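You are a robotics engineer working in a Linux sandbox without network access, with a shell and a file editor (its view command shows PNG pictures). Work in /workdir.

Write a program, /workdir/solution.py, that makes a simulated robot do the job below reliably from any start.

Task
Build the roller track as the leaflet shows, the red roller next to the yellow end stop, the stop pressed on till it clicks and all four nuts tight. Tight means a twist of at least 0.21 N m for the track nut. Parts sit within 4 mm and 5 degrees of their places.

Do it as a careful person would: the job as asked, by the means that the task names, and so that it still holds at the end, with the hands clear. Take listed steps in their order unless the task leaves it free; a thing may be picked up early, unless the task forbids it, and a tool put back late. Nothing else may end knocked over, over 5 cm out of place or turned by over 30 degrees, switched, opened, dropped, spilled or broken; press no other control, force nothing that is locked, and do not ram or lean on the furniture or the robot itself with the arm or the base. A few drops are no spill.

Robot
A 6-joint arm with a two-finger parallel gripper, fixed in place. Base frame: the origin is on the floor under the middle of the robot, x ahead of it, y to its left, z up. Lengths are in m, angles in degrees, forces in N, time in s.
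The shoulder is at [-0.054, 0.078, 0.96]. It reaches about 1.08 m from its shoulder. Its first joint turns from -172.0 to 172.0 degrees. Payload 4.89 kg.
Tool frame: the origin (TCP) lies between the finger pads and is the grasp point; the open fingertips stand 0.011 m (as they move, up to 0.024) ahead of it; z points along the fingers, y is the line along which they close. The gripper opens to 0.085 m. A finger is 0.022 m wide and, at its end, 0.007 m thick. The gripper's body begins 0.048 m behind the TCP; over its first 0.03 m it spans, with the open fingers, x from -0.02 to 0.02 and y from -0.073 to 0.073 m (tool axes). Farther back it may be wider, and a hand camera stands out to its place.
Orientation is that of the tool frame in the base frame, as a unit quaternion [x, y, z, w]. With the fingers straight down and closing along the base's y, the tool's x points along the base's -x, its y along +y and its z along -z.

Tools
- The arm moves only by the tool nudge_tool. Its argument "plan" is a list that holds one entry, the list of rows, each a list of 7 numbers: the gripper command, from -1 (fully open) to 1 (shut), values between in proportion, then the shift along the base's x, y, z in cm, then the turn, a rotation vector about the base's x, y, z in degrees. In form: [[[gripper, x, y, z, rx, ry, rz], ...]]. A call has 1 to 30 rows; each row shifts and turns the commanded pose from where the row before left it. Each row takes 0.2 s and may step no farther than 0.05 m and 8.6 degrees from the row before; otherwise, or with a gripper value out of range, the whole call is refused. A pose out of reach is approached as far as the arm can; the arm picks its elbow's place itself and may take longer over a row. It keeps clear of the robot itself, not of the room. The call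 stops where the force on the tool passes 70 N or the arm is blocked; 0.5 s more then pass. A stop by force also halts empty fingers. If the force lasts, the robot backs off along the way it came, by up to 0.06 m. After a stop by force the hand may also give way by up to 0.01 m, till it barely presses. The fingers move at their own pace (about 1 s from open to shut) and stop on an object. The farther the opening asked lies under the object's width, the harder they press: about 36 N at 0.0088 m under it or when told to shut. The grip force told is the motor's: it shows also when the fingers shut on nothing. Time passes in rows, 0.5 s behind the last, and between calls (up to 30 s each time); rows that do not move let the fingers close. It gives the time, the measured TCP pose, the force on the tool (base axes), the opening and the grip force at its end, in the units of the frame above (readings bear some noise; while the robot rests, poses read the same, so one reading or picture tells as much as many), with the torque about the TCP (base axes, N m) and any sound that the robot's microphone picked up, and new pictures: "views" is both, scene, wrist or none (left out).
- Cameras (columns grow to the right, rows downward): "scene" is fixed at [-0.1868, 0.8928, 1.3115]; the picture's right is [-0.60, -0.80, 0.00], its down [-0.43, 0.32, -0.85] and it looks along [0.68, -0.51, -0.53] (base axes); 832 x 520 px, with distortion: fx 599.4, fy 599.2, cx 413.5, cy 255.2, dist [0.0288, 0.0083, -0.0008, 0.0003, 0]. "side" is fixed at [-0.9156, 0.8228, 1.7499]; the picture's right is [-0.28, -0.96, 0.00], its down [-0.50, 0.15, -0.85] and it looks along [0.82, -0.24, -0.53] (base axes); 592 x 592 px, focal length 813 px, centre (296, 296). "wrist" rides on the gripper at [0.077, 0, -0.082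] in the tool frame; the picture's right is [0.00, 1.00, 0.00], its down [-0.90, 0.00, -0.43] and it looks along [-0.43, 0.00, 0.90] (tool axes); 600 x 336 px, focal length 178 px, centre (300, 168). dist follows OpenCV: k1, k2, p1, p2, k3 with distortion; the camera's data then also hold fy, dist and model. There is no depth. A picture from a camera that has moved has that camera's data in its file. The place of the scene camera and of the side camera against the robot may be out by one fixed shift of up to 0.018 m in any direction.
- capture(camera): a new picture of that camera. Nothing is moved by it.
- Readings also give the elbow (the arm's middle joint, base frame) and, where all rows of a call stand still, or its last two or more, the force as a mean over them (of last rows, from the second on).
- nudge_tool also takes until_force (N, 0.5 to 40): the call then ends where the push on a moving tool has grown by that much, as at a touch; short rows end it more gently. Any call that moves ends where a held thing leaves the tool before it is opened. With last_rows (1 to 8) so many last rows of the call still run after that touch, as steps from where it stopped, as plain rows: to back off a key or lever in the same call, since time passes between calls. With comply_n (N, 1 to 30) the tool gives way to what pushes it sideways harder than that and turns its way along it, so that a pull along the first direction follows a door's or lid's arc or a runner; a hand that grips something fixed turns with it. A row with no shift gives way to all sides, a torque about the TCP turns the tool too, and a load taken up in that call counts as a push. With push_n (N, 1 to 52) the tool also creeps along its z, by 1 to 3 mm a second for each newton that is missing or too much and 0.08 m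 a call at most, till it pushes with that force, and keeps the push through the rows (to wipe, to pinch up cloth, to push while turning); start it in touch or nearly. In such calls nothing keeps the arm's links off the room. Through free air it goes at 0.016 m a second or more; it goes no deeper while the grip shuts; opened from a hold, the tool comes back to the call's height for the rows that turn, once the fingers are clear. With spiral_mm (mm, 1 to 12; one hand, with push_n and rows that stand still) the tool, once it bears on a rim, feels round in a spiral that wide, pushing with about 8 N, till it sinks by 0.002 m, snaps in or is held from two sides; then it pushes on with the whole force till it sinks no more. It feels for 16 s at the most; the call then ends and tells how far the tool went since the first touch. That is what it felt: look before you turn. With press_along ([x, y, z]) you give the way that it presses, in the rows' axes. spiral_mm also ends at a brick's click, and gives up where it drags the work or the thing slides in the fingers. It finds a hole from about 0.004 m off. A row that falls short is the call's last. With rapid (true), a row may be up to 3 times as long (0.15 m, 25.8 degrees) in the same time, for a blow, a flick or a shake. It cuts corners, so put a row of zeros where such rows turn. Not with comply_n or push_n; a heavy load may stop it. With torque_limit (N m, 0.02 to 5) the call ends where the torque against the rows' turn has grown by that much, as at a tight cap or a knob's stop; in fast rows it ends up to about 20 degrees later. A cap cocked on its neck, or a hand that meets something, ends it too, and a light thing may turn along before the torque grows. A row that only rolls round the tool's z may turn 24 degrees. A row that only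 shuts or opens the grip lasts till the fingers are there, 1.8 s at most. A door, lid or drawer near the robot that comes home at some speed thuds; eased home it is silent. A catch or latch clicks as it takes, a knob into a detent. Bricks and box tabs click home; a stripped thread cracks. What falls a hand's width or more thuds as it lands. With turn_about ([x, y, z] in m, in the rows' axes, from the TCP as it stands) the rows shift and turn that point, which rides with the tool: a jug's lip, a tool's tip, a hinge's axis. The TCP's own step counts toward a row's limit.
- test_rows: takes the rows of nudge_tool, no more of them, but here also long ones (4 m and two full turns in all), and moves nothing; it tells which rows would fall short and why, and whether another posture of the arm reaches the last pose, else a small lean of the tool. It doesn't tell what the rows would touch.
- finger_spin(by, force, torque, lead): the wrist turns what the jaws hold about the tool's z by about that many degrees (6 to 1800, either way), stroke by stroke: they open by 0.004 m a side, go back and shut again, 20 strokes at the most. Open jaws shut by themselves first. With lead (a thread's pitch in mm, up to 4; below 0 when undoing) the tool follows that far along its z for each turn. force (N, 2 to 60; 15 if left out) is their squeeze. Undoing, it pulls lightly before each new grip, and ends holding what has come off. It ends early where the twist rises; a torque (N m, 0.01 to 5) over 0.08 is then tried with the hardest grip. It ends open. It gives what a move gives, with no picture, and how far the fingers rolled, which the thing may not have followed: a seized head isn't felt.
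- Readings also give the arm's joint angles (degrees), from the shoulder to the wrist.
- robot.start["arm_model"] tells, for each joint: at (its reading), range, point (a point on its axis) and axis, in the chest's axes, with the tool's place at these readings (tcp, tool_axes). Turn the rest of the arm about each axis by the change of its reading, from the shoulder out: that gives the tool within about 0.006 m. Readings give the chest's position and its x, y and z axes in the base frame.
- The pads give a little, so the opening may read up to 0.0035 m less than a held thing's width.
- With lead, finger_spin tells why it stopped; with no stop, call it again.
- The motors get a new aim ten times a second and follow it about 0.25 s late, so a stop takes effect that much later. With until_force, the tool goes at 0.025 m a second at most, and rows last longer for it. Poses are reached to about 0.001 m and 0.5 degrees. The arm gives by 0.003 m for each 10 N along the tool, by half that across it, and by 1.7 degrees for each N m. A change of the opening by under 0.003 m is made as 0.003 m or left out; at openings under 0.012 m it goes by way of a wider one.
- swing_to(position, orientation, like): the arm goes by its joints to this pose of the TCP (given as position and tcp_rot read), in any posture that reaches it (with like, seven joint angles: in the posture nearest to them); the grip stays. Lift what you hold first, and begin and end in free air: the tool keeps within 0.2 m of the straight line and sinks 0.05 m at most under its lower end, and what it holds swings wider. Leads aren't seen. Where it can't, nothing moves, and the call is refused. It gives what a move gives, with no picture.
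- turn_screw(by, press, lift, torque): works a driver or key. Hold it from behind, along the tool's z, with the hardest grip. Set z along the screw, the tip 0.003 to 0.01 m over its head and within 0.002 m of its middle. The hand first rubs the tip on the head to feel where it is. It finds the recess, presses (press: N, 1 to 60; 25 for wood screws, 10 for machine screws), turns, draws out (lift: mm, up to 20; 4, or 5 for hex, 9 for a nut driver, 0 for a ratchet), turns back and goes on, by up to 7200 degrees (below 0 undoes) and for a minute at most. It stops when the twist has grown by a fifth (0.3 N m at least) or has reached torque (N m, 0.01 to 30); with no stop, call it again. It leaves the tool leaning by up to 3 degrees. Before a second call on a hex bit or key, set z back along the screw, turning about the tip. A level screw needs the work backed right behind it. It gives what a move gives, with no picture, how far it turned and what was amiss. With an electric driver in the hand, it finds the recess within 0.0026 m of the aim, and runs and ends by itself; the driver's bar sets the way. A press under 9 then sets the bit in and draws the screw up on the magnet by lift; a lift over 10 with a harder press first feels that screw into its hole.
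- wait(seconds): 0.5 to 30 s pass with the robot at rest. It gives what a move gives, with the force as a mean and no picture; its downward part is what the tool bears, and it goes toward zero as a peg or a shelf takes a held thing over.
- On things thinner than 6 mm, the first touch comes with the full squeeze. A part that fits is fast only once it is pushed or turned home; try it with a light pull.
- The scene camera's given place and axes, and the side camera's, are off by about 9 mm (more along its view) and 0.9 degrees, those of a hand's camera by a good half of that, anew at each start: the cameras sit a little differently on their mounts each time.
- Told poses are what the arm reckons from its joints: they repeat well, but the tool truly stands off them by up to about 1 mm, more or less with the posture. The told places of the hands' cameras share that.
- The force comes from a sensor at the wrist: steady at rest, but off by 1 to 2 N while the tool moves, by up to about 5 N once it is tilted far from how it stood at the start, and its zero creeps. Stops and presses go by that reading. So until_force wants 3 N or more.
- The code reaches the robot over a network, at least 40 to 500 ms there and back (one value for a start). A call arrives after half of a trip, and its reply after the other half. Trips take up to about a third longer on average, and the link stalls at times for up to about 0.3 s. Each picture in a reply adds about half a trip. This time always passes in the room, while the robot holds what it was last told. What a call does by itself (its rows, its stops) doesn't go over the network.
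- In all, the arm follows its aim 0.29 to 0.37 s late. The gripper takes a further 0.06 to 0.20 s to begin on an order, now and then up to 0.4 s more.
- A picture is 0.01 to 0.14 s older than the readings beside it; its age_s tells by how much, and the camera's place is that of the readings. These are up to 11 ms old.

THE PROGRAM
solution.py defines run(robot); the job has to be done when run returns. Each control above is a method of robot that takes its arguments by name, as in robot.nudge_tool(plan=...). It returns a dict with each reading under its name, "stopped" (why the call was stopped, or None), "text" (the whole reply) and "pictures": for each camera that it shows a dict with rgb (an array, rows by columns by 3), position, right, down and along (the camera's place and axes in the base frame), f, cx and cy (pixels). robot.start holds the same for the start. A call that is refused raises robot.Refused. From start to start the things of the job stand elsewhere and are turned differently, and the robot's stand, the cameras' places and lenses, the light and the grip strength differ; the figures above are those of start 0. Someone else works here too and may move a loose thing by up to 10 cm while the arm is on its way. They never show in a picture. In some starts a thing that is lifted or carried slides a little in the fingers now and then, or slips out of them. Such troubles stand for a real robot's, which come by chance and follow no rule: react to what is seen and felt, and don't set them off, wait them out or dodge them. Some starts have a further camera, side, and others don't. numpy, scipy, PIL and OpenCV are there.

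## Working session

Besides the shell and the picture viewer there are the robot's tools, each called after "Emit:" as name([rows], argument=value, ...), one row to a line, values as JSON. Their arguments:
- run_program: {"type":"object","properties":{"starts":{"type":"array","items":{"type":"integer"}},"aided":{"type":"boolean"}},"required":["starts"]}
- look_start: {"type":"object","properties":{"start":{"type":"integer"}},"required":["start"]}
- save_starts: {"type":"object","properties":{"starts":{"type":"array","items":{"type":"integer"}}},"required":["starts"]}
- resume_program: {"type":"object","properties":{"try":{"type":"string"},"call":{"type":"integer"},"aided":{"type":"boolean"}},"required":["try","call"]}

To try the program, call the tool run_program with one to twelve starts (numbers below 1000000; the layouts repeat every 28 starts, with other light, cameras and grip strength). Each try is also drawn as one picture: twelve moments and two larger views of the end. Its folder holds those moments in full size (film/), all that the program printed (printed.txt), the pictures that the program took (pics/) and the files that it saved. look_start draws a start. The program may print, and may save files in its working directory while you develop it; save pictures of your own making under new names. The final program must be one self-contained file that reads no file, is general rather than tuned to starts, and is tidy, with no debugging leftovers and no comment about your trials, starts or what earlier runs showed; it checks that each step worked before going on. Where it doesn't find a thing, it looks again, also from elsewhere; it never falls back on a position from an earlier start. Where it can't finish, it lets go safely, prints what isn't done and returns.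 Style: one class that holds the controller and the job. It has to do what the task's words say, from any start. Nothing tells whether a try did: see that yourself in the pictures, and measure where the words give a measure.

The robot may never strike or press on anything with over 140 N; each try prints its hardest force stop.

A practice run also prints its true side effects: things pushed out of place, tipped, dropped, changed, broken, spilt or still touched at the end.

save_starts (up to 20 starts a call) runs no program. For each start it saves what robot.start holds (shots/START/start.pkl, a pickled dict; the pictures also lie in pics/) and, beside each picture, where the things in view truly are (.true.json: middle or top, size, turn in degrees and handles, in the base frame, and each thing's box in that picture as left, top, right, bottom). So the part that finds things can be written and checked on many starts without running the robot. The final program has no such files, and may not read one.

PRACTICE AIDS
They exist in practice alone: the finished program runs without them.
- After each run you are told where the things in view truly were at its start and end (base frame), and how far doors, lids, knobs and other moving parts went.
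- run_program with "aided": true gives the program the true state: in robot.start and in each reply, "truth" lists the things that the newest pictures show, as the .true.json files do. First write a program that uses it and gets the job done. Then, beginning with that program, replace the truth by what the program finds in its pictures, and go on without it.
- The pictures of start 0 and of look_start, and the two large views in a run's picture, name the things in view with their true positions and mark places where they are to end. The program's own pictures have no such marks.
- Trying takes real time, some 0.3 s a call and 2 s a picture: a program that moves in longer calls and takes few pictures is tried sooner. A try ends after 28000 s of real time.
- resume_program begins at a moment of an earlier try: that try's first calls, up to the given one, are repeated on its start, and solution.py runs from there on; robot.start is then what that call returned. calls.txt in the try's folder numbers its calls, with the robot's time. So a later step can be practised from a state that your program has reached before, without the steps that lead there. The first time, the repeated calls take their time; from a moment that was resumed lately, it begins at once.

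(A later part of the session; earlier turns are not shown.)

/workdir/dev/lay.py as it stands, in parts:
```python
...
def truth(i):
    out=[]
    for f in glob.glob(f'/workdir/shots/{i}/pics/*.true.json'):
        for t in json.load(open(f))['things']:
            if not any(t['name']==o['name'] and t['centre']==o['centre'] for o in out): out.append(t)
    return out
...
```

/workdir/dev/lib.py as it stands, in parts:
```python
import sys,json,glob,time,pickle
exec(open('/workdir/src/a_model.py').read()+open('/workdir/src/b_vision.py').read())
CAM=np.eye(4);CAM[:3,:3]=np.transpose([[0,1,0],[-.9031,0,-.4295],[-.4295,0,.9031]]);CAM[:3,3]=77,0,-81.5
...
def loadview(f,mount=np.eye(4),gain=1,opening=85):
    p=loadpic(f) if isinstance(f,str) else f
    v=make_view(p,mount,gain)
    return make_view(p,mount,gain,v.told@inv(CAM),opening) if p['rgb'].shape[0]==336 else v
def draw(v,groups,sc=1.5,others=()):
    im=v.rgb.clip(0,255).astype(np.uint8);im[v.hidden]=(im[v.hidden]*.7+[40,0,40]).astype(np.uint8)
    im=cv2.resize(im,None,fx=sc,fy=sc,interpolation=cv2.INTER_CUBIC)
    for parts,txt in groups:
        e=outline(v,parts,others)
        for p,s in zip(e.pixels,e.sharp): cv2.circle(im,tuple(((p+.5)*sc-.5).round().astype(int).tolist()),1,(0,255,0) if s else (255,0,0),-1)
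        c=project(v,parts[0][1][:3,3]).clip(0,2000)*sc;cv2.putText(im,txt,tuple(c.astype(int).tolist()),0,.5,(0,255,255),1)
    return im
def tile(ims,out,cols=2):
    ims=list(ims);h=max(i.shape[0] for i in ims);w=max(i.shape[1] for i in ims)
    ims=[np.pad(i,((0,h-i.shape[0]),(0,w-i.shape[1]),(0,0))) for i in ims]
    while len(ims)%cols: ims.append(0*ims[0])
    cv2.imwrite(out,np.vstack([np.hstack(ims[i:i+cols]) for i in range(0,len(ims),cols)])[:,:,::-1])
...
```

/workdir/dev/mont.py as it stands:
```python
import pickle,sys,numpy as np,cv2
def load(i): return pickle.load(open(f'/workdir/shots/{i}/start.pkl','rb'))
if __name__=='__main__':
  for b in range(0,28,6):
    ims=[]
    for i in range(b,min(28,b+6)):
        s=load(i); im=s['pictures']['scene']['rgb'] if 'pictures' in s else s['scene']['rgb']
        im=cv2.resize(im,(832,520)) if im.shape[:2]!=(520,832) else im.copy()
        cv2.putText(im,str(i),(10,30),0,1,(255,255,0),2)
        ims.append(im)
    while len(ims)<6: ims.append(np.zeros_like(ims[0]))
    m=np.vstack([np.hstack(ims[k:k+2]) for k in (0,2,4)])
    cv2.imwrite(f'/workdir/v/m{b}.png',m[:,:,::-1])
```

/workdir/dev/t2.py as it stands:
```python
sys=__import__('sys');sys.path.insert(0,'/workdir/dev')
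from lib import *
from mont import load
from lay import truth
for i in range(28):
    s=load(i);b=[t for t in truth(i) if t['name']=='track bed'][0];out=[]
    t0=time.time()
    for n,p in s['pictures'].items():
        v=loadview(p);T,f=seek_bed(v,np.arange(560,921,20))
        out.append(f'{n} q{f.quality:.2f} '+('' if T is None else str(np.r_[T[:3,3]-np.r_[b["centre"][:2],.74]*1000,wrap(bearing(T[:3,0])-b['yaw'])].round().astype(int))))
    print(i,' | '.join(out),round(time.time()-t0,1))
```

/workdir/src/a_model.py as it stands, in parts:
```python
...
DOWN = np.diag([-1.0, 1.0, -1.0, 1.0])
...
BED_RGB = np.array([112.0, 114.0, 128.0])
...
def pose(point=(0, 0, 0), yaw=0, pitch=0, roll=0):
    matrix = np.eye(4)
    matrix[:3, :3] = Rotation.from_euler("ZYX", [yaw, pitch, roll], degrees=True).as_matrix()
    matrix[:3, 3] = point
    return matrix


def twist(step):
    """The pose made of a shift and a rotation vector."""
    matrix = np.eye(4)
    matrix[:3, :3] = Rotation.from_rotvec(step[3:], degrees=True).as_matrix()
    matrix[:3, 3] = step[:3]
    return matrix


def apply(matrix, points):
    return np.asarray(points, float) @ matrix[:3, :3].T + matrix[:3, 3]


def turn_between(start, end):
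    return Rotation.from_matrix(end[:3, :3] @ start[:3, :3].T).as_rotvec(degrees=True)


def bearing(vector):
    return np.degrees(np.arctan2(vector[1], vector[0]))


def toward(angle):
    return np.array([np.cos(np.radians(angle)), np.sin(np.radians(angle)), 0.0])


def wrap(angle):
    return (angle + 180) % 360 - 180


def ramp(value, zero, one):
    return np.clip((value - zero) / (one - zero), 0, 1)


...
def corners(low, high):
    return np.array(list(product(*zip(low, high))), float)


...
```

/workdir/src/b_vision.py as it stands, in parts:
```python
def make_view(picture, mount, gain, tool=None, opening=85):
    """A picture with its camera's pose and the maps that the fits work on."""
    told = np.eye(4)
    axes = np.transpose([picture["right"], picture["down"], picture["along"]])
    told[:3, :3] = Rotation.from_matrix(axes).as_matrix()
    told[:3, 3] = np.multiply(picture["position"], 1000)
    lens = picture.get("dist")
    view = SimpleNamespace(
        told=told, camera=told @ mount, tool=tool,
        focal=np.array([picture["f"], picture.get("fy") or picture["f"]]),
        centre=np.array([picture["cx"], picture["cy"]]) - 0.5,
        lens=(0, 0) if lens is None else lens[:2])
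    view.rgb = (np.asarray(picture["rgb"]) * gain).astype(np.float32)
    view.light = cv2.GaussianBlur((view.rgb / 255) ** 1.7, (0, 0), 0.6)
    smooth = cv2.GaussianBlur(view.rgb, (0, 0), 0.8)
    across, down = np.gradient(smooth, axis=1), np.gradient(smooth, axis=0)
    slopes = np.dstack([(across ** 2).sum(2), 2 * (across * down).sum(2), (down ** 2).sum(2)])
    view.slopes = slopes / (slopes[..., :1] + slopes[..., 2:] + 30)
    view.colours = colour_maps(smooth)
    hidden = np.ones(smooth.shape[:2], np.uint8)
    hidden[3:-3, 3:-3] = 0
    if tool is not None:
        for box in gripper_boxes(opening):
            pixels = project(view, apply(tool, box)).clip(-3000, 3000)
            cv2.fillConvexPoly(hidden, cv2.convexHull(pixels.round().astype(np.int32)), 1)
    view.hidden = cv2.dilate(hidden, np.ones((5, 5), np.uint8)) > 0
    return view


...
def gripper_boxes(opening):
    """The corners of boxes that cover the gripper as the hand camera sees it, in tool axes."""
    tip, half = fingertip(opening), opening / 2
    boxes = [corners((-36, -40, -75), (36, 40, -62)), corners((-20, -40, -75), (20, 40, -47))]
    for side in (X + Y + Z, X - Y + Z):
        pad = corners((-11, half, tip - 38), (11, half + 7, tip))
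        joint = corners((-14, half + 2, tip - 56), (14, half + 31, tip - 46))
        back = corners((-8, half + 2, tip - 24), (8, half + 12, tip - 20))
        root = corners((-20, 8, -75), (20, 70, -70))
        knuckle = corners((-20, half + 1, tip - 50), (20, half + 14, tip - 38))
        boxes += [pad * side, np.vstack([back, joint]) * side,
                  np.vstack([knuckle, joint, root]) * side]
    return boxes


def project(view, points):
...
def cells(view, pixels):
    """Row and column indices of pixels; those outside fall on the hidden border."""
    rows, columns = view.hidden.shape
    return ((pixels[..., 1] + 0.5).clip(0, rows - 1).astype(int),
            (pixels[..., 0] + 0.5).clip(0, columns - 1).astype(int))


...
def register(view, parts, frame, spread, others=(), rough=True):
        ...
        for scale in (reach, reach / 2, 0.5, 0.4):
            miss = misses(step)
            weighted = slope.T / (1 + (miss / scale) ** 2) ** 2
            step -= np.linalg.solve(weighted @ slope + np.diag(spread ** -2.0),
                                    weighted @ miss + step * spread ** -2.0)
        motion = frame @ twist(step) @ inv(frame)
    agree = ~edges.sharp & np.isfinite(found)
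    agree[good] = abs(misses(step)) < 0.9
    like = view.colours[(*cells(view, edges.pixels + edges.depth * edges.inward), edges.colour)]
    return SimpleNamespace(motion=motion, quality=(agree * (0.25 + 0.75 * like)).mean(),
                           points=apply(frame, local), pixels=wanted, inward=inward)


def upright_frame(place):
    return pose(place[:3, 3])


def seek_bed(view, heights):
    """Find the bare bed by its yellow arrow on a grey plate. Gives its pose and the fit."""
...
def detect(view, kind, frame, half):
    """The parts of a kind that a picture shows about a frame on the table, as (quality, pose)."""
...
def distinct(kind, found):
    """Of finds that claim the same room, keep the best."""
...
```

```bash
cd /workdir; python3 - <<'EOF'
s=open('src/b_vision.py').read()
s=s.replace("points=apply(frame, local), pixels=wanted","points=local, pixels=wanted")
s+='''

def solve_mount(shots, bed):
    """From fits of the bed in several views: how the hand camera sits on its mount, where the
    bed is, and the typical miss in pixels."""
    start = np.r_[np.zeros(6), bed[:3, 3], bearing(bed[:3, 0]), np.zeros(3 * len(shots))]
    doubt = np.r_[[6] * 3, [0.7] * 3, [50] * 4, [0.06] * 3 * len(shots)]

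    def misses(x):
        rows = [(x - start) / doubt]
        for (view, fit), slack in zip(shots, x[10:].reshape(-1, 3)):
            view.camera = view.told @ twist(x[:6])
            points = apply(pose(x[6:9] + slack, x[9]), fit.points)
            rows.append(((project(view, points) - fit.pixels) * fit.inward).sum(1))
        return np.concatenate(rows)

    x = least_squares(misses, start).x
    x = least_squares(misses, x, loss="soft_l1", f_scale=0.3).x
    return twist(x[:6]), pose(x[6:9], x[9]), np.percentile(abs(misses(x)), 75)


def levelled(place, height):
    return pose([*place[:2, 3], height], bearing(place[:3, 0]))


def hand(point, heading, pitch=0):
    """A tool pose with the fingers down and the camera looking toward the heading. With a pitch
    below 0 the gripper leans back, over its camera."""
    return pose(point, heading, pitch) @ DOWN


def shifted(place, offset):
    return pose(offset) @ place
'''
open('src/b_vision.py','w').write(s)
EOF
cat > src/c_arm.py <<'EOF'


class RollerTrack:
    """The arm's controller and the job."""

    def __init__(self, robot):
        self.robot = robot
        self.read(robot.start)
        self.aim = self.tool
        self.opening = 85.0
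        self.mount, self.gain = np.eye(4), np.ones(3)
        self.bed = None
        self.built = [("bed", np.eye(4))]
        self.loose = []
        self.held = None
        self.links = self.measure_links(robot.start)

    # ---- The arm ----

    @staticmethod
    def measure_links(start):
        model = start["arm_model"]
        points = 1000 * (np.array(model["point"]) + start["chest position"])
        tcp = 1000 * (np.array(model["tcp"]) + start["chest position"])
        axis, fingers = np.array(model["axis"][1]), np.array(model["axis"][6])
        flat = points - np.outer(points @ axis, axis)
        tool = (tcp - points[5]) @ fingers
        wrist = tcp - tool * fingers
        return SimpleNamespace(
            shoulder=np.r_[points[0, :2], points[1, 2]], tool=tool,
            arm=norm(flat[3] - flat[1]) + norm(flat[4] - flat[3]),
            aside=(wrist - points[0]) @ axis, wrist=norm(wrist - wrist @ axis * axis - flat[4]))

    def posture(self, place):
        """For a tool pose: how much farther the arm could stretch, its first and its last joint."""
        links, back, fingers = self.links, place[:3, 0], place[:3, 2]
        wrist = place[:3, 3] - links.tool * fingers - links.shoulder
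        first = bearing(wrist) - np.degrees(np.arcsin(links.aside / max(norm(wrist[:2]), 200)))
        aside = toward(first + 90)
        out = np.cross(fingers, aside) / norm(np.cross(fingers, aside))
        spare = links.arm - norm(wrist - links.aside * aside - links.wrist * out)
        return spare, first, bearing((-back @ out, np.cross(back, out) @ fingers))

    def reaches(self, place, spare=6):
        stretch, _, last = self.posture(place)
        return stretch > spare and abs(last) < 168

    def outward(self, point):
        return bearing(point - self.links.shoulder)

    def within_reach(self, place):
        """The pose, drawn toward the robot as far as is needed to reach it."""
        while self.posture(place)[0] < 6:
            place = shifted(place, -4 * toward(self.outward(place[:3, 3])))
        return place

    def read(self, reply):
        self.reply = reply
        self.tool = pose(np.multiply(reply["position"], 1000))
        self.tool[:3, :3] = Rotation.from_quat(reply["tcp_rot"]).as_matrix()
        self.width = 1000 * reply["width"]
        self.force = np.array(reply.get("mean force", reply["wrist_force"]))

    def send(self, path, rest=0, **options):
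        """One call through a list of poses. Tells whether all of it ran."""
        rows, last = [], self.aim
        for place in [*path, *[path[-1]] * rest]:
            row = [1 - self.opening / 42.5, *(place - last)[:3, 3] / 10, *turn_between(last, place)]
            rows.append([round(float(value), 5) for value in row])
            last = place
        self.read(self.robot.nudge_tool(plan=[rows], **options))
        self.aim = last
        return not self.reply["stopped"] and "out of reach" not in self.reply["text"]

    def line_to(self, goal, step):
        """Poses on the straight way to the goal, turning the way that the last joint allows."""
        start = self.aim
        (_, first, last), (_, new_first, new_last) = self.posture(start), self.posture(goal)
        swing = wrap(new_first - first) - (new_last - last)
        swing += wrap(bearing(goal[:3, 1]) - bearing(start[:3, 1]) - swing)
        lean = turn_between(start, pose(yaw=-swing) @ goal)
        way = (goal - start)[:3, 3]
        count = int(max(norm(way) / step, np.hypot(swing, norm(lean)) / 8)) + 1
        path = []
        for share in np.arange(1, count + 1) / count:
            place = pose(yaw=share * swing) @ twist(np.r_[0, 0, 0, share * lean]) @ start
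            place[:3, 3] = start[:3, 3] + share * way
            path.append(place)
        return path

    def move(self, goal, rest=0, **options):
        """Move through free air."""
        for _ in range(2):
            path = self.line_to(goal, 28 if self.held else 42)
            while len(path) > 27 and self.send(path[:27]):
                path = path[27:]
            if len(path) <= 27 and self.send(path, rest, **options):
                return
            self.aim = self.tool
            if self.reply["stopped"]:
                break
        raise RuntimeError("the arm did not get where it was sent")

    def feel(self, goal, force=4, step=5, **options):
        """Move slowly and straight until something pushes back. Tells whether something did."""
        start, path = self.aim, self.line_to(goal, step)
        for first in range(0, len(path), 28):
            if not self.send(path[first:first + 28], until_force=force, **options):
                way = (goal - start)[:3, 3]
                share = np.clip((self.tool - start)[:3, 3] @ way / (way @ way + 1e-9), 0, 1)
                self.aim = twist(np.r_[0, 0, 0, share * turn_between(start, goal)]) @ start
                self.aim[:3, 3] = start[:3, 3] + share * way
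                return True
        return False

    def grip(self, opening, **options):
        self.opening = float(np.clip(opening, 0, 85))
        self.send([self.aim], 1, **options)

    def rise(self, height):
        """Go straight up till the TCP is at least that high over the table."""
        lift = self.bed[2, 3] + height - self.aim[2, 3]
        if lift > 1:
            self.move(self.within_reach(shifted(self.aim, lift * Z)))

    # ---- Looking ----

    def view(self):
        """The hand camera's picture of the last call."""
        return make_view(self.reply["pictures"]["wrist"], self.mount, self.gain,
                         self.tool, self.width)

    def look(self, goal=None):
        self.move(self.aim if goal is None else goal, 3, views="wrist")
        return self.view()

    def viewpoint(self, point, heading, pitch, distance):
        """A tool pose from which the hand camera has a point in its clear field."""
        place = hand((0, 0, 0), heading, pitch)
        sight = (-0.2 * X + 0.98 * Z) * distance + (77, 0, -82)
        return self.within_reach(shifted(place, point - apply(place, sight)))

    def front(self):
        """The bed's frame, turned so that its y points away from the robot."""
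        away = self.bed[:3, 1] @ (self.bed[:3, 3] - self.links.shoulder) > 0
        return self.bed @ pose(yaw=0 if away else 180)

    def find_bed(self):
        """Find the bed roughly, in the first pictures or else by looking round."""
        heights = np.arange(-400, -39, 20) + self.links.shoulder[2]
        finds = [seek_bed(make_view(picture, np.eye(4), 1, self.tool if name == "wrist" else None),
                          heights) for name, picture in self.robot.start["pictures"].items()]
        guesses = [place for place, fit in sorted(finds, key=lambda find: -find[1].quality)
                   if fit.quality > 0.55]
        self.move(self.within_reach(shifted(self.aim, max(0, 1080 - self.aim[2, 3]) * Z)))
        goals = [self.viewpoint(place[:3, 3], self.outward(place[:3, 3]), -10, 420)
                 for place in guesses]
        ahead = self.outward(self.aim[:3, 3])
        goals += [hand(self.links.shoulder + 550 * toward(angle) + 150 * Z, angle, -20)
                  for angle in np.clip(ahead + np.array([0, -30, -60, -90, 0, 30, 60]), -130, 130)]
        for goal in goals:
            place, fit = seek_bed(self.look(goal), heights)
            if fit.quality > 0.6:
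                self.bed = levelled(place, place[2, 3])
                return
        raise RuntimeError("the bed was not found")

    def calibrate(self):
        """Look at the bed from several sides to learn its pose and the camera's own."""
        for _ in range(3):
            shots = []
            for turn, pitch, distance in ((0, -10, 330), (0, -35, 300), (80, -20, 260), (80, 15, 250),
                                          (0, 0, 240), (-80, 15, 250), (-80, -20, 260)):
                heading = bearing(self.front()[:3, 1]) + turn
                view = self.look(self.viewpoint(self.bed[:3, 3], heading, pitch, distance))
                place, fit = seek_bed(view, self.bed[2, 3] + np.array([-20, 0, 20]))
                if fit.quality > 0.6:
                    self.bed = levelled(place, place[2, 3])
                    if not shots:
                        self.balance(view)
                    shots.append((view, fit))
            if len(shots) >= 5:
                mount, bed, miss = solve_mount(shots, self.bed)
                if miss < 0.45:
                    self.mount, self.bed = mount, bed
                    return
        raise RuntimeError("the bed was not seen well enough to measure it")

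    def balance(self, view):
        """Set the camera's colour gains by the bed's grey."""
        grid = np.mgrid[-120:121:10, -70:71:10, 8:9].reshape(3, -1).T
        where = cells(view, project(view, apply(self.bed, grid[abs(grid[:, 1]) > 30])))
        self.gain = self.gain * BED_RGB / np.median(view.rgb[where][~view.hidden[where]], axis=0)

    def overviews(self):
        """Pictures of the table's left, middle and right."""
        self.rise(150)
        front = self.front()
        return [self.look(self.viewpoint(apply(front, (x, -90, 0)), bearing(front[:3, 1]), -5, 400))
                for x in (-330, 0, 330)]
EOF
cat > dev/tail.py <<'EOF'


import pickle, time, traceback
np.set_printoptions(suppress=True, linewidth=220)
LOG = open("log.txt", "w")
def log(*a): print(*a, file=LOG, flush=True)
def show(T): return np.r_[T[:3, 3], Rotation.from_matrix(T[:3, :3]).as_euler("ZYX", degrees=True)].round(2)
class Spy:
    def __init__(s, robot): s.r = robot; s.start = robot.start; s.Refused = robot.Refused; s.n = 0; s.last = robot.start
    def __getattr__(s, name):
        def call(**k):
            s.n += 1; s.last = getattr(s.r, name)(**k); return s.last
        return call
_solve_mount = solve_mount
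def solve_mount(shots, bed):
    out = _solve_mount(shots, bed)
    log("mount", show(out[0]), "bed", show(out[1]), "miss", round(out[2], 3), [round(float(f.quality), 2) for v, f in shots])
    return out
EOF
cat > dev/tail_survey.py <<'EOF'
def run(robot):
    spy=Spy(robot);j=RollerTrack(spy);log(j.links)
    j.find_bed();log('found',spy.n,show(j.bed))
    j.calibrate();log(j.gain, spy.last['joint angles'],j.posture(j.tool))
    j.overviews()
    pickle.dump(dict(mount=j.mount,gain=j.gain,bed=j.bed,front=j.front()),open('cal.pkl','wb'))
EOF
cat src/a_model.py src/b_vision.py src/c_arm.py dev/tail.py dev/tail_survey.py > solution.py
```

```text
(no output)
```

Emit:
run_program(starts=[11,13,20])

```text
start 11: the program ran to its end; ended at 41 s after 12 calls; force stops 0; side effects: none; picture: runs/011_start11/film.png
truly, at the start (base frame, m): track bed middle [0.901, -0.15, 0.769], turned -93.0 degrees; side rail middle [0.891, -0.366, 0.755], turned -4.0 degrees; keeper bar middle [0.951, -0.502, 0.755], turned -18.0 degrees; side rail middle [0.871, -0.417, 0.755], turned 1.0 degrees; keeper bar middle [0.934, -0.556, 0.755], turned -18.0 degrees; track roller middle [0.913, 0.175, 0.76], turned -90.0 degrees; track roller middle [0.913, 0.132, 0.76], turned -90.0 degrees; track roller middle [0.913, 0.089, 0.76], turned -90.0 degrees; track roller middle [0.913, 0.304, 0.76], turned -90.0 degrees; track roller middle [0.913, 0.261, 0.76], turned -90.0 degrees; brake roller middle [0.913, 0.218, 0.76], turned -90.0 degrees; track nut middle [0.729, -0.051, 0.748], turned -75.0 degrees; track nut middle [0.687, 0.062, 0.748], turned 42.0 degrees; track nut middle [0.743, 0.003, 0.748], turned -46.0 degrees; track nut middle [0.719,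 -0.142, 0.748], turned -118.0 degrees; end stop middle [0.701, -0.261, 0.749], turned -25.0 degrees
truly, at the end (base frame, m): track bed middle [0.901, -0.15, 0.769], turned -93.0 degrees; side rail middle [0.891, -0.366, 0.755], turned -4.0 degrees; keeper bar middle [0.951, -0.502, 0.755], turned -18.0 degrees; side rail middle [0.871, -0.417, 0.755], turned 1.0 degrees; keeper bar middle [0.934, -0.556, 0.755], turned -18.0 degrees; track roller middle [0.913, 0.175, 0.76], turned -90.0 degrees; track roller middle [0.913, 0.132, 0.76], turned -90.0 degrees; track roller middle [0.913, 0.089, 0.76], turned -90.0 degrees; track roller middle [0.913, 0.304, 0.76], turned -90.0 degrees; track roller middle [0.913, 0.261, 0.76], turned -90.0 degrees; brake roller middle [0.913, 0.218, 0.76], turned -90.0 degrees; track nut middle [0.729, -0.051, 0.748], turned -75.0 degrees; track nut middle [0.687, 0.062, 0.748], turned 42.0 degrees; track nut middle [0.743, 0.003, 0.748], turned -46.0 degrees; track nut middle [0.719, -0.142, 0.748], turned -118.0 degrees; end stop middle [0.701, -0.261, 0.749], turned -25.0 degrees

start 13: the program ran to its end; ended at 44 s after 12 calls; force stops 0; side effects: none; picture: runs/011_start13/film.png
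truly, at the start (base frame, m): track bed middle [0.63, 0.58, 0.769], turned 138.0 degrees; side rail middle [0.765, 0.409, 0.755], turned -135.0 degrees; keeper bar middle [0.812, 0.269, 0.755], turned 55.0 degrees; side rail middle [0.794, 0.344, 0.755], turned 46.0 degrees; keeper bar middle [0.857, 0.237, 0.755], turned 55.0 degrees; track roller middle [0.401, 0.83, 0.76], turned -62.0 degrees; track roller middle [0.421, 0.792, 0.76], turned -62.0 degrees; track roller middle [0.441, 0.754, 0.76], turned -62.0 degrees; track roller middle [0.34, 0.944, 0.76], turned -62.0 degrees; track roller middle [0.36, 0.906, 0.76], turned -62.0 degrees; brake roller middle [0.38, 0.868, 0.76], turned -62.0 degrees; track nut middle [0.311, 0.591, 0.748], turned -136.0 degrees; track nut middle [0.51, 0.443, 0.748], turned -119.0 degrees; track nut middle [0.42, 0.481, 0.748], turned 63.0 degrees; track nut middle [0.492, 0.387, 0.748], turned 62.0 degrees; end stop middle [0.572, 0.344, 0.749], turned 35.0 degrees
truly, at the end (base frame, m): track bed middle [0.63, 0.58, 0.769], turned 138.0 degrees; side rail middle [0.765, 0.409, 0.755], turned -135.0 degrees; keeper bar middle [0.812, 0.269, 0.755], turned 55.0 degrees; side rail middle [0.794, 0.344, 0.755], turned 46.0 degrees; keeper bar middle [0.857, 0.237, 0.755], turned 55.0 degrees; track roller middle [0.401, 0.83, 0.76], turned -62.0 degrees; track roller middle [0.421, 0.792, 0.76], turned -62.0 degrees; track roller middle [0.441, 0.754, 0.76], turned -62.0 degrees; track roller middle [0.34, 0.944, 0.76], turned -62.0 degrees; track roller middle [0.36, 0.906, 0.76], turned -62.0 degrees; brake roller middle [0.38, 0.868, 0.76], turned -62.0 degrees; track nut middle [0.311, 0.591, 0.748], turned -136.0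 degrees; track nut middle [0.51, 0.443, 0.748], turned -119.0 degrees; track nut middle [0.42, 0.481, 0.748], turned 63.0 degrees; track nut middle [0.492, 0.387, 0.748], turned 62.0 degrees; end stop middle [0.572, 0.344, 0.749], turned 35.0 degrees

start 20: the program ran to its end; ended at 47 s after 14 calls; force stops 0; side effects: none; picture: runs/011_start20/film.png
truly, at the start (base frame, m): track bed middle [0.923, -0.216, 0.769], turned 92.0 degrees; side rail middle [0.849, -0.41, 0.755], turned -3.0 degrees; keeper bar middle [0.871, -0.543, 0.755], turned -8.0 degrees; side rail middle [0.825, -0.468, 0.755], turned 2.0 degrees; keeper bar middle [0.863, -0.599, 0.755], turned -8.0 degrees; track roller middle [0.901, 0.137, 0.76], turned -124.0 degrees; track roller middle [0.877, 0.101, 0.76], turned -124.0 degrees; track roller middle [0.853, 0.066, 0.76], turned -124.0 degrees; track roller middle [0.972, 0.245, 0.76], turned -124.0 degrees; track roller middle [0.948, 0.209, 0.76], turned -124.0 degrees; brake roller middle [0.925, 0.173, 0.76], turned -124.0 degrees; track nut middle [0.755, -0.061, 0.748], turned -68.0 degrees; track nut middle [0.695, 0.031, 0.748], turned -171.0 degrees; track nut middle [0.717, -0.11, 0.748], turned -176.0 degrees; track nut middle [0.717, -0.213, 0.748], turned -15.0 degrees; end stop middle [0.773, -0.29, 0.771], turned 2.0 degrees
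truly, at the end (base frame, m): track bed middle [0.923, -0.216, 0.769], turned 92.0 degrees; side rail middle [0.849, -0.41, 0.755], turned -3.0 degrees; keeper bar middle [0.871, -0.543, 0.755], turned -8.0 degrees; side rail middle [0.825, -0.468, 0.755], turned 2.0 degrees; keeper bar middle [0.863, -0.599, 0.755], turned -8.0 degrees; track roller middle [0.901, 0.137, 0.76], turned -124.0 degrees; track roller middle [0.877, 0.101, 0.76], turned -124.0 degrees; track roller middle [0.853, 0.066, 0.76], turned -124.0 degrees; track roller middle [0.972, 0.245, 0.76], turned -124.0 degrees; track roller middle [0.948, 0.209, 0.76], turned -124.0 degrees; brake roller middle [0.925, 0.173, 0.76], turned -124.0 degrees; track nut middle [0.755, -0.061, 0.748], turned -68.0 degrees; track nut middle [0.695, 0.031, 0.748], turned -171.0 degrees; track nut middle [0.717, -0.11, 0.748], turned -176.0 degrees; track nut middle [0.717, -0.213, 0.748], turned -15.0 degrees; end stop middle [0.773, -0.29, 0.771], turned 2.0 degrees
```

```bash
cd /workdir; tail -n 20 runs/01[1-3]_*/log.txt
```

```text
==> runs/011_start11/log.txt <==
namespace(shoulder=array([ 60.1,  -0.1, 960.1]), tool=np.float64(242.0657000000001), arm=np.float64(816.9337186326011), aside=np.float64(134.03307626896498), wrist=np.float64(100.03377338438658))
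found 2 [ 901.89 -152.19  732.36  -93.16    0.      0.  ]
mount [ 3.26  1.72 -6.73 -0.19 -0.   -0.15] bed [ 901.1  -149.68  739.32  -92.98    0.      0.  ] miss 0.229 [0.97, 0.78, 0.97, 0.99, 0.98, 0.96, 0.99]
[1.33333333 1.28089888 1.23076923] [-11.4, 52.1, 0.0, 53.2, 111.8, 109.0, 70.8] (np.float64(86.66608110385062), np.float64(-11.422332695806364), np.float64(70.88428055993563))

==> runs/011_start13/log.txt <==
namespace(shoulder=array([ 60. ,   0. , 960.1]), tool=np.float64(242.01135000000014), arm=np.float64(816.98143441925), aside=np.float64(134.03148484606652), wrist=np.float64(100.04069275203257))
found 2 [630.39 590.29 728.5  137.92   0.     0.  ]
mount [ -4.18  -1.64 -14.1    0.04  -0.51  -0.3 ] bed [630.66 579.62 740.   137.55   0.     0.  ] miss 0.367 [0.96, 0.79, 0.96, 0.93, 0.96, 0.96, 0.98]
[1.32544379 1.36526946 1.55151515] [44.0, 48.7, 0.0, 59.8, 113.5, 109.4, 75.2] (np.float64(108.92408025881741), np.float64(44.017707960706005), np.float64(75.08215399089954))

==> runs/011_start20/log.txt <==
namespace(shoulder=array([ 60. ,   0. , 959.9]), tool=np.float64(242.04994), arm=np.float64(817.0182940002283), aside=np.float64(133.9879061038294), wrist=np.float64(100.04097175923373))
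found 2 [ 928.64 -214.74  744.04   91.8     0.      0.  ]
mount [ 1.32 -5.35  0.84 -0.15 -0.34  0.1 ] bed [ 923.88 -214.87  740.1    91.59    0.      0.  ] miss 0.252 [0.96, 0.8, 0.97, 0.98, 0.97, 0.97, 0.99]
[1.6969697  1.67647059 1.77777778] [-16.3, 56.3, 0.0, 44.3, 110.4, 107.3, 60.6] (np.float64(60.27038083515106), np.float64(-16.25503164982934), np.float64(60.56571843927315))
```

```bash
cd /workdir; cat > dev/t3.py <<'EOF'
sys=__import__('sys');sys.path.insert(0,'/workdir/dev')
from lib import *
from lay import truth
NAME={'rail':'side rail','bar':'keeper bar','roller':'track roller','red roller':'brake roller','nut':'track nut','stop':'end stop'}
ims=[]
for d in sys.argv[1:]:
    c=pickle.load(open(d+'/cal.pkl','rb'));T=truth(int(d.split('start')[1].strip('/'))%28);fs=sorted(glob.glob(d+'/pics/*wrist.png'))[-3:]
    vs=[loadview(f,c['mount'],c['gain']) for f in fs];groups=[[],[],[]];t0=time.time();print(d)
    for k in NAME:
        al=[]
        for v,g,x in zip(vs,groups,(-330,0,330)):
            r=detect(v,k,c['front']@pose((x,-40,0)),(400,330));al+=r
            g+=[([(k,p)],f'{k[:3]}{q:.2f}') for q,p in r if q>.3]
        out=[]
        for q,p in distinct(k,al):
            e=min([np.array(t['centre'])*1000-p[:3,3] for t in T if t['name']==NAME[k]],key=norm)
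            if q>.3: out.append(f'{q:.2f}:'+(f'{norm(e[:2]):.1f}/{e[2]:.1f}' if norm(e)<15 else 'XX'))
        print('  ',k,*out)
    print(time.time()-t0)
    ims+=[draw(v,g,1) for v,g in zip(vs,groups)]
tile(ims,'v/a.png',3)
EOF
python3 dev/t3.py runs/011_start*
```

```text
runs/011_start11
   rail 0.97:0.8/0.3 0.96:1.2/-0.1
   bar 0.99:0.8/0.8 0.97:0.6/0.6 0.83:XX 0.71:XX 0.69:XX 0.65:XX 0.52:XX 0.45:XX 0.42:XX 0.40:XX 0.39:XX
   roller 0.91:0.7/0.9 0.91:1.3/1.0 0.90:1.2/1.3 0.90:1.2/0.6 0.90:1.0/1.2 0.75:XX 0.74:XX 0.64:XX 0.59:XX 0.51:XX 0.51:XX 0.49:XX 0.44:XX 0.42:XX 0.42:XX 0.38:XX 0.37:XX 0.30:XX
   red roller 0.91:1.5/1.1
   nut 1.00:0.4/0.8 1.00:0.5/0.9 0.97:0.2/0.7 0.95:1.4/0.7 0.71:XX 0.68:XX 0.63:XX 0.62:XX 0.59:XX 0.58:XX 0.57:XX 0.55:XX 0.53:XX 0.53:XX 0.51:XX 0.47:XX 0.45:XX 0.43:XX 0.43:XX 0.41:XX 0.39:XX 0.33:XX
   stop 0.96:0.8/0.9 0.35:XX 0.34:XX 0.32:XX
9.087992668151855
runs/011_start13
   rail 0.97:1.3/-0.7 0.96:1.4/-0.7
   bar 1.00:0.9/-0.4 1.00:1.5/0.0 0.79:XX 0.73:XX 0.63:XX 0.61:XX 0.58:XX 0.52:XX 0.47:XX 0.41:XX 0.36:XX 0.34:XX
   roller 0.90:0.9/0.0 0.90:0.6/0.3 0.90:0.6/0.2 0.88:0.0/0.4 0.87:0.1/0.5 0.71:XX 0.63:XX 0.62:XX 0.60:XX 0.58:XX 0.58:XX 0.51:XX 0.50:XX 0.40:XX
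   red roller 0.86:0.9/0.5
   nut 0.98:1.2/-0.0 0.93:1.1/0.0 0.93:1.1/0.1 0.85:0.9/0.1 0.76:XX 0.69:XX 0.67:XX 0.65:XX 0.61:XX 0.55:XX 0.55:XX 0.52:XX 0.47:XX 0.44:XX 0.44:XX 0.40:XX 0.40:XX 0.37:XX 0.37:XX
   stop 0.96:1.9/-0.2 0.50:XX 0.40:XX 0.37:XX 0.32:XX
8.541622400283813
runs/011_start20
   rail 1.00:1.3/-0.9 0.99:1.5/-1.0
   bar 1.00:1.2/-0.4 0.94:1.4/-0.0 0.83:XX 0.60:XX 0.59:XX 0.39:XX 0.38:XX 0.33:XX
   roller 0.94:2.3/-0.0 0.94:2.2/0.4 0.94:1.9/-0.0 0.93:2.7/0.5 0.93:1.1/-0.1 0.70:XX 0.61:XX 0.59:XX 0.58:XX 0.54:XX 0.51:XX 0.46:XX 0.44:XX 0.43:XX 0.42:XX 0.42:XX 0.42:XX
   red roller 0.89:3.1/0.3
   nut 1.00:0.5/0.1 1.00:1.3/-0.1 1.00:0.9/-0.0 0.90:1.5/-0.1 0.58:XX 0.53:XX 0.52:XX 0.48:XX 0.48:XX 0.45:XX 0.44:XX 0.41:XX 0.40:XX 0.35:XX 0.32:XX 0.31:XX
   stop 0.90:1.8/-0.3
8.527808666229248
```

View /workdir/v/a.png

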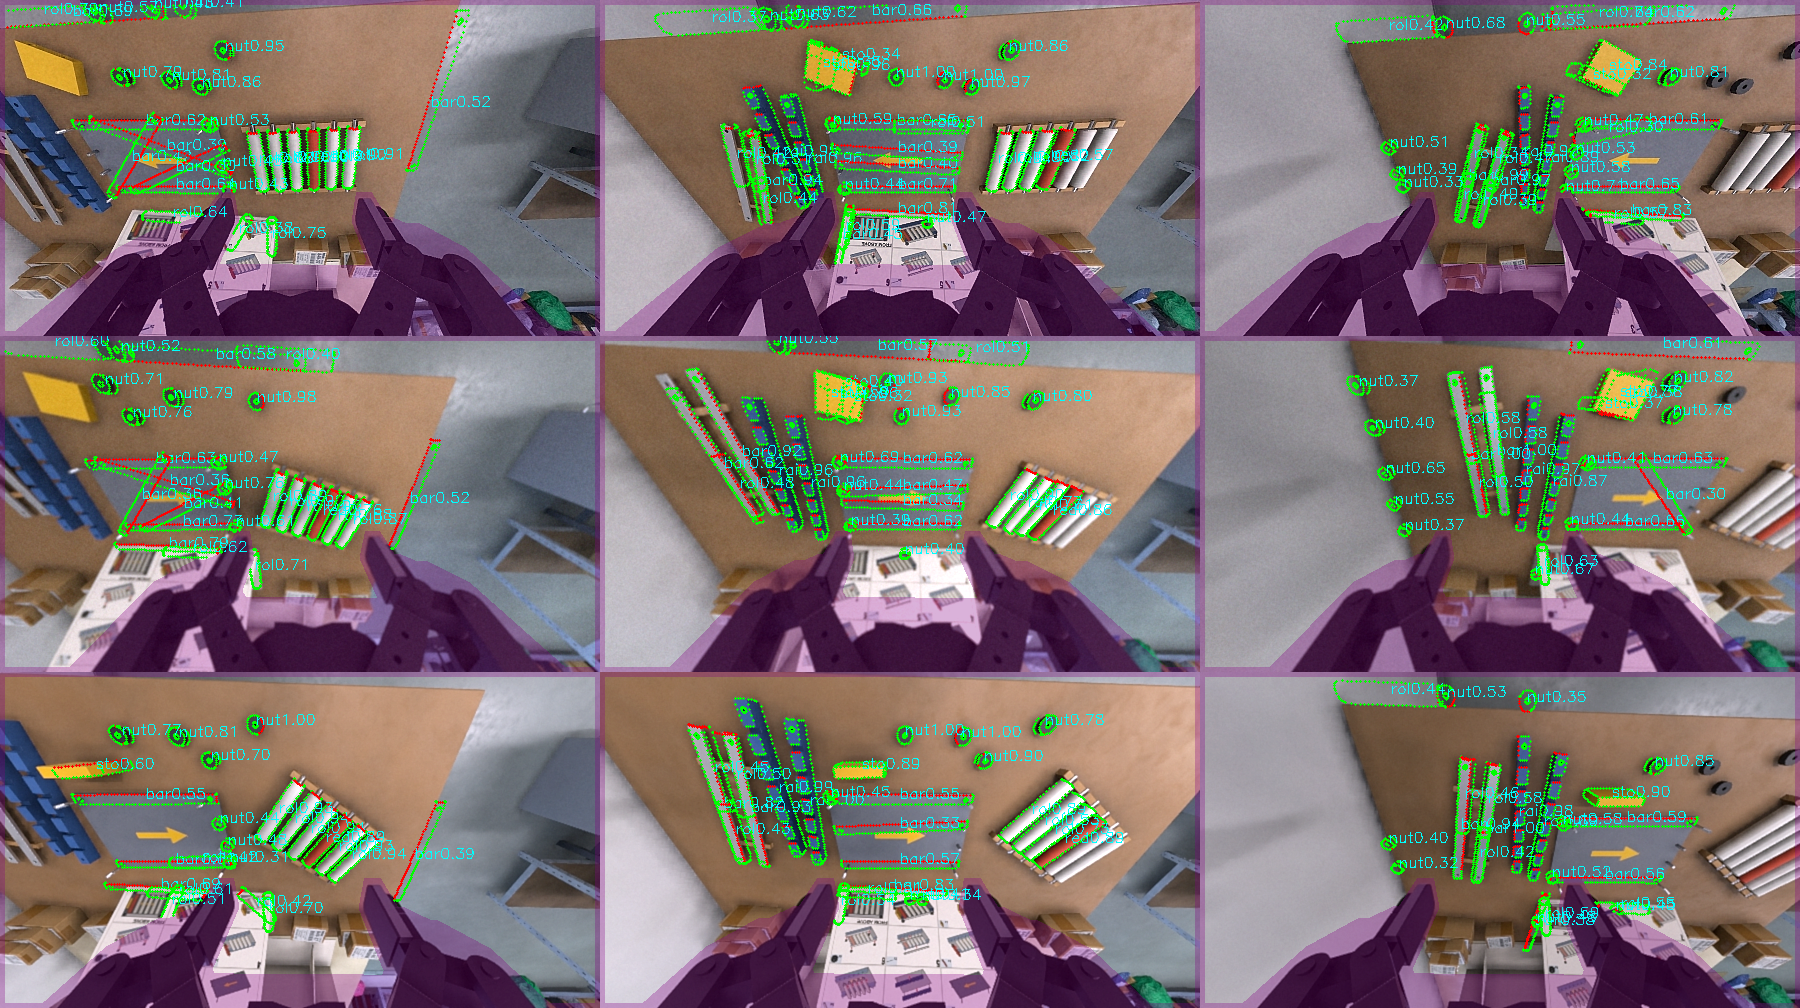

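```bash
cd /workdir; cat > dev/t4.py <<'EOF'
sys=__import__('sys');sys.path.insert(0,'/workdir/dev')
from lib import *
ims=[]
L=[(sorted(glob.glob(d+'/pics/*wrist.png'))[-2],pickle.load(open(d+'/cal.pkl','rb'))['mount'],85.1) for d in sys.argv[1:]]
m0=twist(np.array([-.45,1.4,2.95,-.1,-.12,-.48]))
L+=[('runs/003_start0/pics/006_wrist.png',m0,85.1),('runs/007_start0/pics/120_wrist.png',m0,20),('runs/007_start0/pics/114_wrist.png',m0,35)]
for f,m,w in L:
    v=loadview(f,m,1,w);im=(255*(v.rgb/255)**.5).astype(np.uint8)
    im=cv2.resize(im,None,fx=3,fy=3,interpolation=cv2.INTER_CUBIC)
    for b in gripper_boxes(w):
        h=cv2.convexHull(((project(v,apply(v.tool,b)).clip(-3000,3000)+.5)*3-.5).round().astype(np.int32));cv2.polylines(im,[h],True,(0,255,0),1)
    ims.append(im[520:,450:1350])
tile(ims,'v/a.png',2)
EOF
python3 dev/t4.py runs/011_start*
```

```text
(no output)
```

View /workdir/v/a.png

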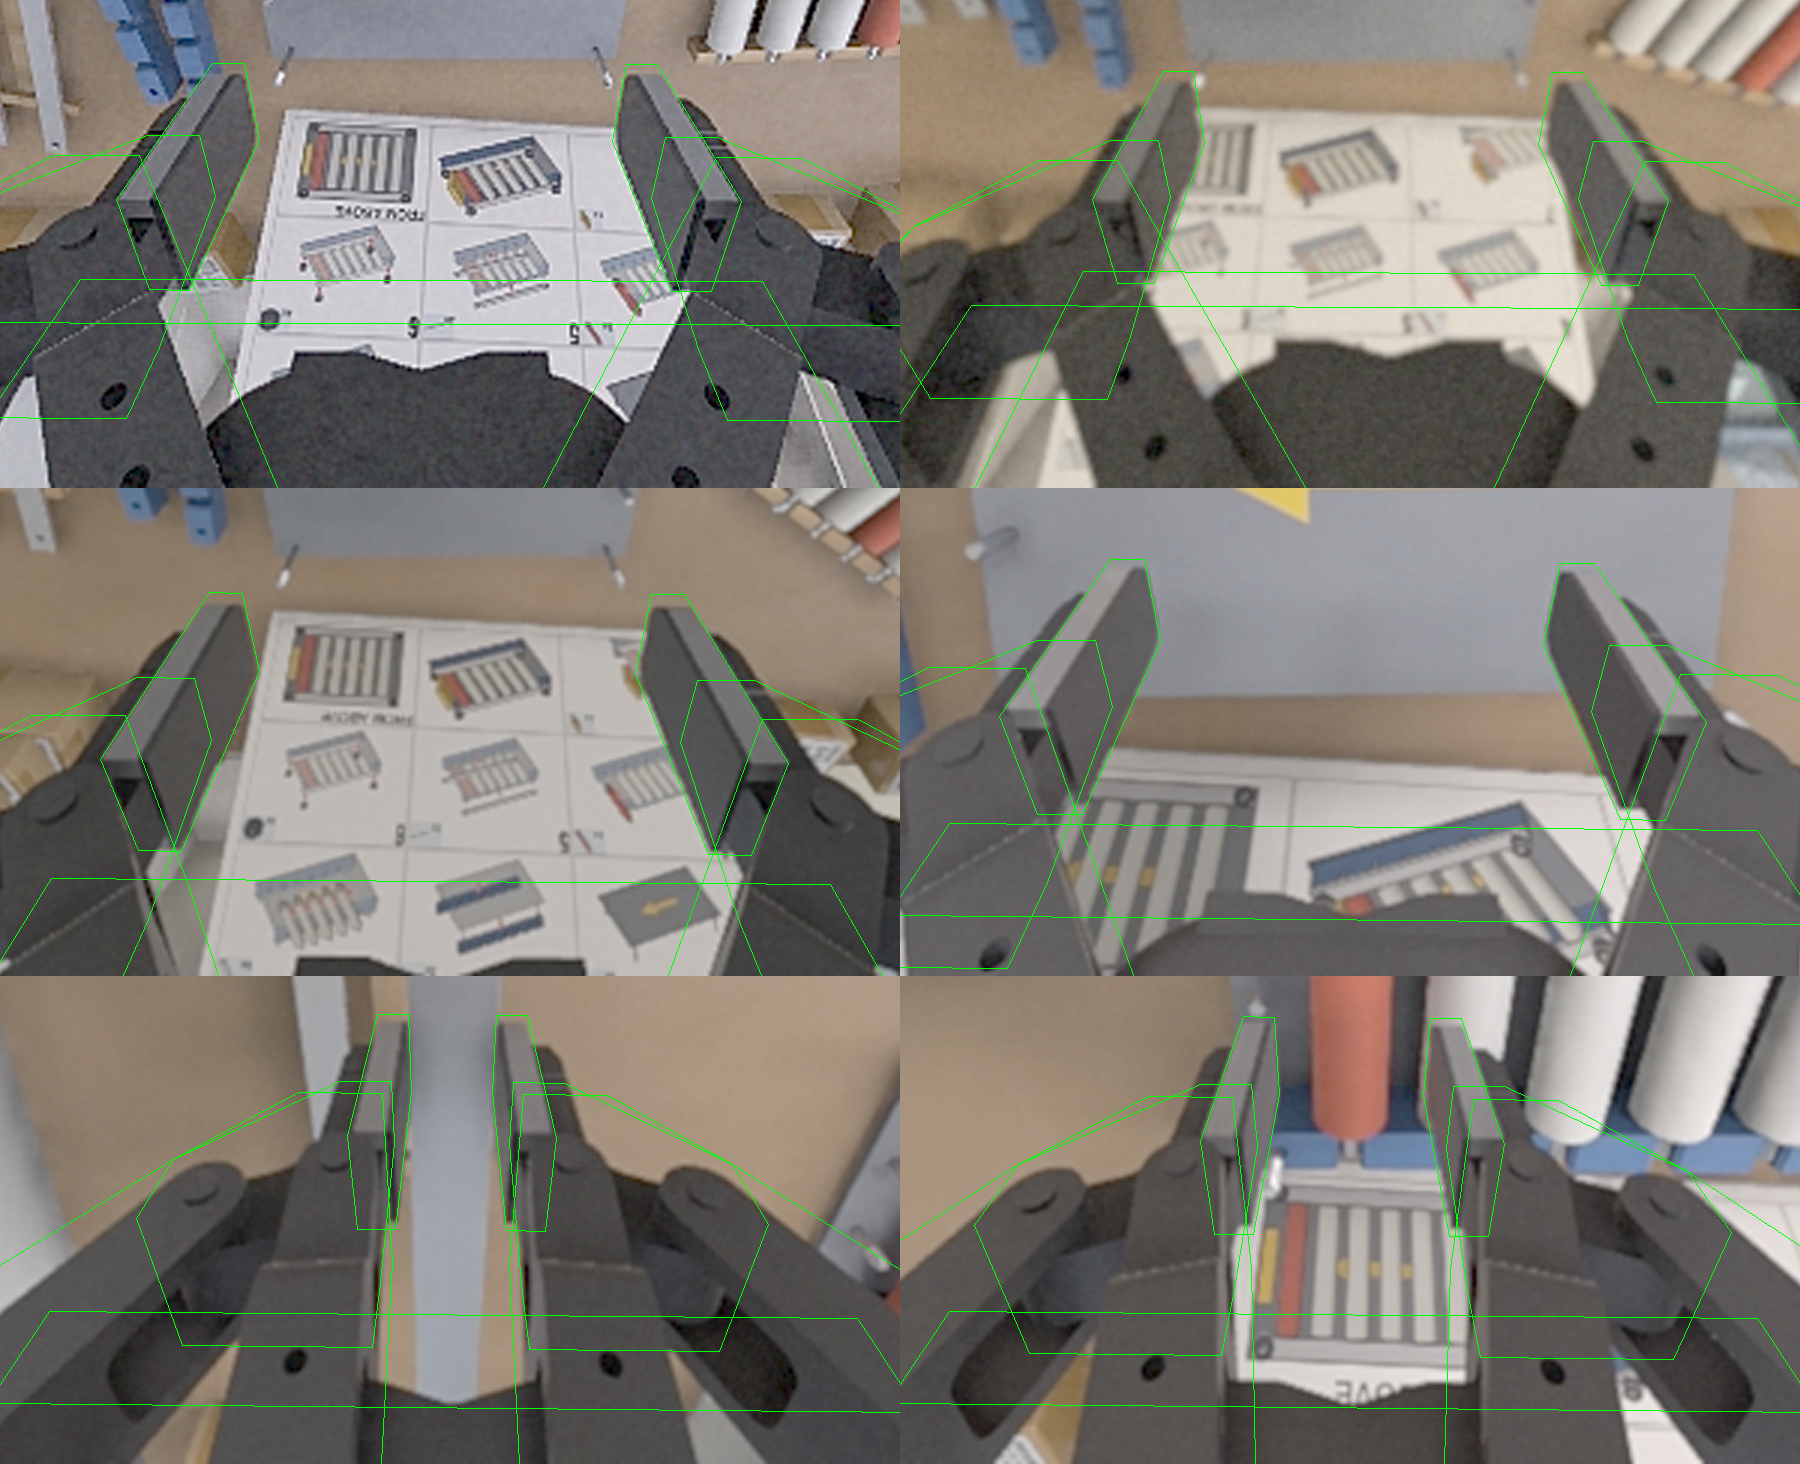

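```bash
cd /workdir; python3 - <<'EOF'
s=open('src/b_vision.py').read()
s=s.replace("corners((-36, -40, -75), (36, 40, -62)), corners((-20, -40, -75), (20, 40, -47))","corners((-34, -30, -75), (34, 30, -67)), corners((-20, -30, -75), (20, 30, -56))")
s=s.replace("corners((-14, half + 2, tip - 56), (14, half + 31, tip - 46))","corners((-12, half + 2, tip - 56), (12, half + 31, tip - 48))")
s=s.replace("corners((-8, half + 2, tip - 24), (8, half + 12, tip - 20))","corners((-7, half + 2, tip - 30), (7, half + 13, tip - 13))")
s=s.replace("corners((-20, half + 1, tip - 50), (20, half + 14, tip - 38))","corners((-19, half + 1, tip - 50), (19, half + 13, tip - 42))")
s=s.replace("""        boxes += [pad * side, np.vstack([back, joint]) * side,
                  np.vstack([knuckle, joint, root]) * side]""","""        boxes += [pad * side, back * side, np.vstack([knuckle, joint, root]) * side]""")
old=s[s.index("    like = view.colours[(*cells(view, edges.pixels + edges.depth"):s.index("def upright_frame")]
s=s.replace(old,'''    return SimpleNamespace(motion=motion, quality=judge(view, edges, agree),
                           points=local, pixels=wanted, inward=inward)


def judge(view, edges, agree):
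    """From 0 to 1: whether the edges are there, with the right colour inside and another one
    outside. The worst side counts for half."""
    inside = cells(view, edges.pixels + edges.depth * edges.inward)
    outside = cells(view, edges.pixels - 2.5 * edges.inward)
    inner, outer = view.smooth[inside], view.smooth[outside]
    contrast = ramp(norm(inner - outer, axis=1) / (norm(inner + outer, axis=1) + 40), 0.02, 0.06)
    score = (agree * (0.25 + 0.75 * view.colours[(*inside, edges.colour)])
             * np.where(edges.outer, contrast, 1))
    alike = edges.inward @ edges.inward.T > 0.8
    return (score.mean() + ((alike @ score + 3 * score.mean()) / (alike.sum(1) + 3)).min()) / 2


''')
s=s.replace("    smooth = cv2.GaussianBlur(view.rgb","    view.smooth = smooth = cv2.GaussianBlur(view.rgb")
open('src/b_vision.py','w').write(s)
EOF
python3 dev/t3.py runs/011_start*; python3 dev/t2.py | cut -c1-130 | head -12
```

```text
runs/011_start11
   rail 0.91:1.8/0.3 0.90:1.2/-0.1
   bar 0.99:0.8/0.8 0.95:0.6/0.6 0.62:XX 0.54:XX 0.37:XX 0.33:XX
   roller 0.80:1.2/0.6 0.79:0.7/0.9 0.75:1.0/1.2 0.74:1.3/1.0 0.74:1.2/1.3 0.52:XX 0.42:XX 0.41:XX 0.37:XX 0.33:XX
   red roller 0.77:1.5/1.1
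   nut 1.00:0.4/0.8 1.00:0.5/0.9 0.94:0.2/0.7 0.88:1.4/0.7 0.49:XX 0.39:XX 0.39:XX 0.38:XX 0.38:XX 0.38:XX 0.36:XX 0.34:XX 0.33:XX
   stop 0.93:0.8/0.9
9.476903915405273
runs/011_start13
   rail 0.95:1.3/-0.7 0.90:1.4/-0.7
   bar 1.00:0.9/-0.4 1.00:1.5/0.0 0.53:XX 0.52:XX 0.36:XX 0.33:XX
   roller 0.82:0.9/0.0 0.76:0.6/0.2 0.74:0.0/0.4 0.72:0.6/0.3 0.68:0.1/0.5 0.50:XX 0.44:XX 0.40:XX 0.37:XX 0.34:XX 0.34:XX 0.32:XX
   red roller 0.68:0.4/0.5
   nut 0.94:1.2/-0.0 0.85:1.1/0.0 0.81:1.1/0.1 0.71:0.9/0.1 0.49:XX 0.48:XX 0.43:XX 0.42:XX 0.41:XX 0.37:XX 0.32:XX 0.30:XX
   stop 0.90:1.9/-0.2 0.32:XX
9.195169925689697
runs/011_start20
   rail 0.98:1.5/-1.0 0.98:1.3/-0.9
   bar 1.00:1.2/-0.4 0.71:1.2/-0.3 0.53:XX 0.35:XX 0.33:XX
   roller 0.89:2.3/-0.0 0.87:1.9/-0.0 0.83:2.7/0.5 0.79:1.1/-0.1 0.73:2.2/0.4 0.40:XX 0.40:XX 0.38:XX 0.38:XX 0.35:XX
   red roller 0.76:4.1/0.6
   nut 1.00:0.5/0.1 1.00:1.3/-0.1 1.00:0.9/-0.0 0.79:1.5/-0.1 0.47:XX 0.36:XX 0.30:XX
   stop 0.87:1.8/-0.3
8.468062400817871
0 scene q0.76 [18  6  5  1] | wrist q0.77 [ 6 -2 -6  0] | side q0.64 [ 75 -14 -34   0] 1.3
1 scene q0.34 [ -45   26   26 -177] | wrist q0.90 [-1 -5 -8 -1] | side q0.68 [17  4  5  0] 1.3
2 scene q0.84 [ 6 16  6  0] | wrist q0.71 [2 6 2 0] | side q0.70 [8 4 7 0] 1.4
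3 scene q0.67 [ 1 -4 -2  0] | wrist q0.68 [12 -6 -1  0] | side q0.85 [10 -7 28 -1] 1.4
4 scene q0.77 [  6  -8 -12   0] | wrist q0.87 [ 5 -1 -1  0] | side q0.81 [ -6 -22  22  -1] 1.3
5 scene q0.00  | wrist q0.90 [12 -4 -6  0] | side q0.80 [-8  9 -2  0] 0.9
6 scene q0.77 [ 3 20 22  1] | wrist q0.93 [2 6 2 1] | side q0.92 [12 24  1  0] 1.4
7 scene q0.52 [-31  30  11   1] | wrist q0.86 [ 4  4 -4  0] | side q0.80 [-5 14 27  0] 1.3
8 scene q0.66 [-11  25   2   0] | wrist q0.87 [ 1 -4 -1  0] | side q0.92 [-3  4 15 -1] 1.4
9 scene q0.54 [  4  -6   4 180] | wrist q0.00  | side q0.77 [21 -3  2  0] 1.1
10 scene q0.73 [  8  -1 -28  -1] | wrist q0.80 [11 -2  4  0] | side q0.91 [10 26 -1  0] 1.3
11 scene q0.00  | wrist q0.00  | side q0.78 [-24 -19  -2  -1] 0.5
```

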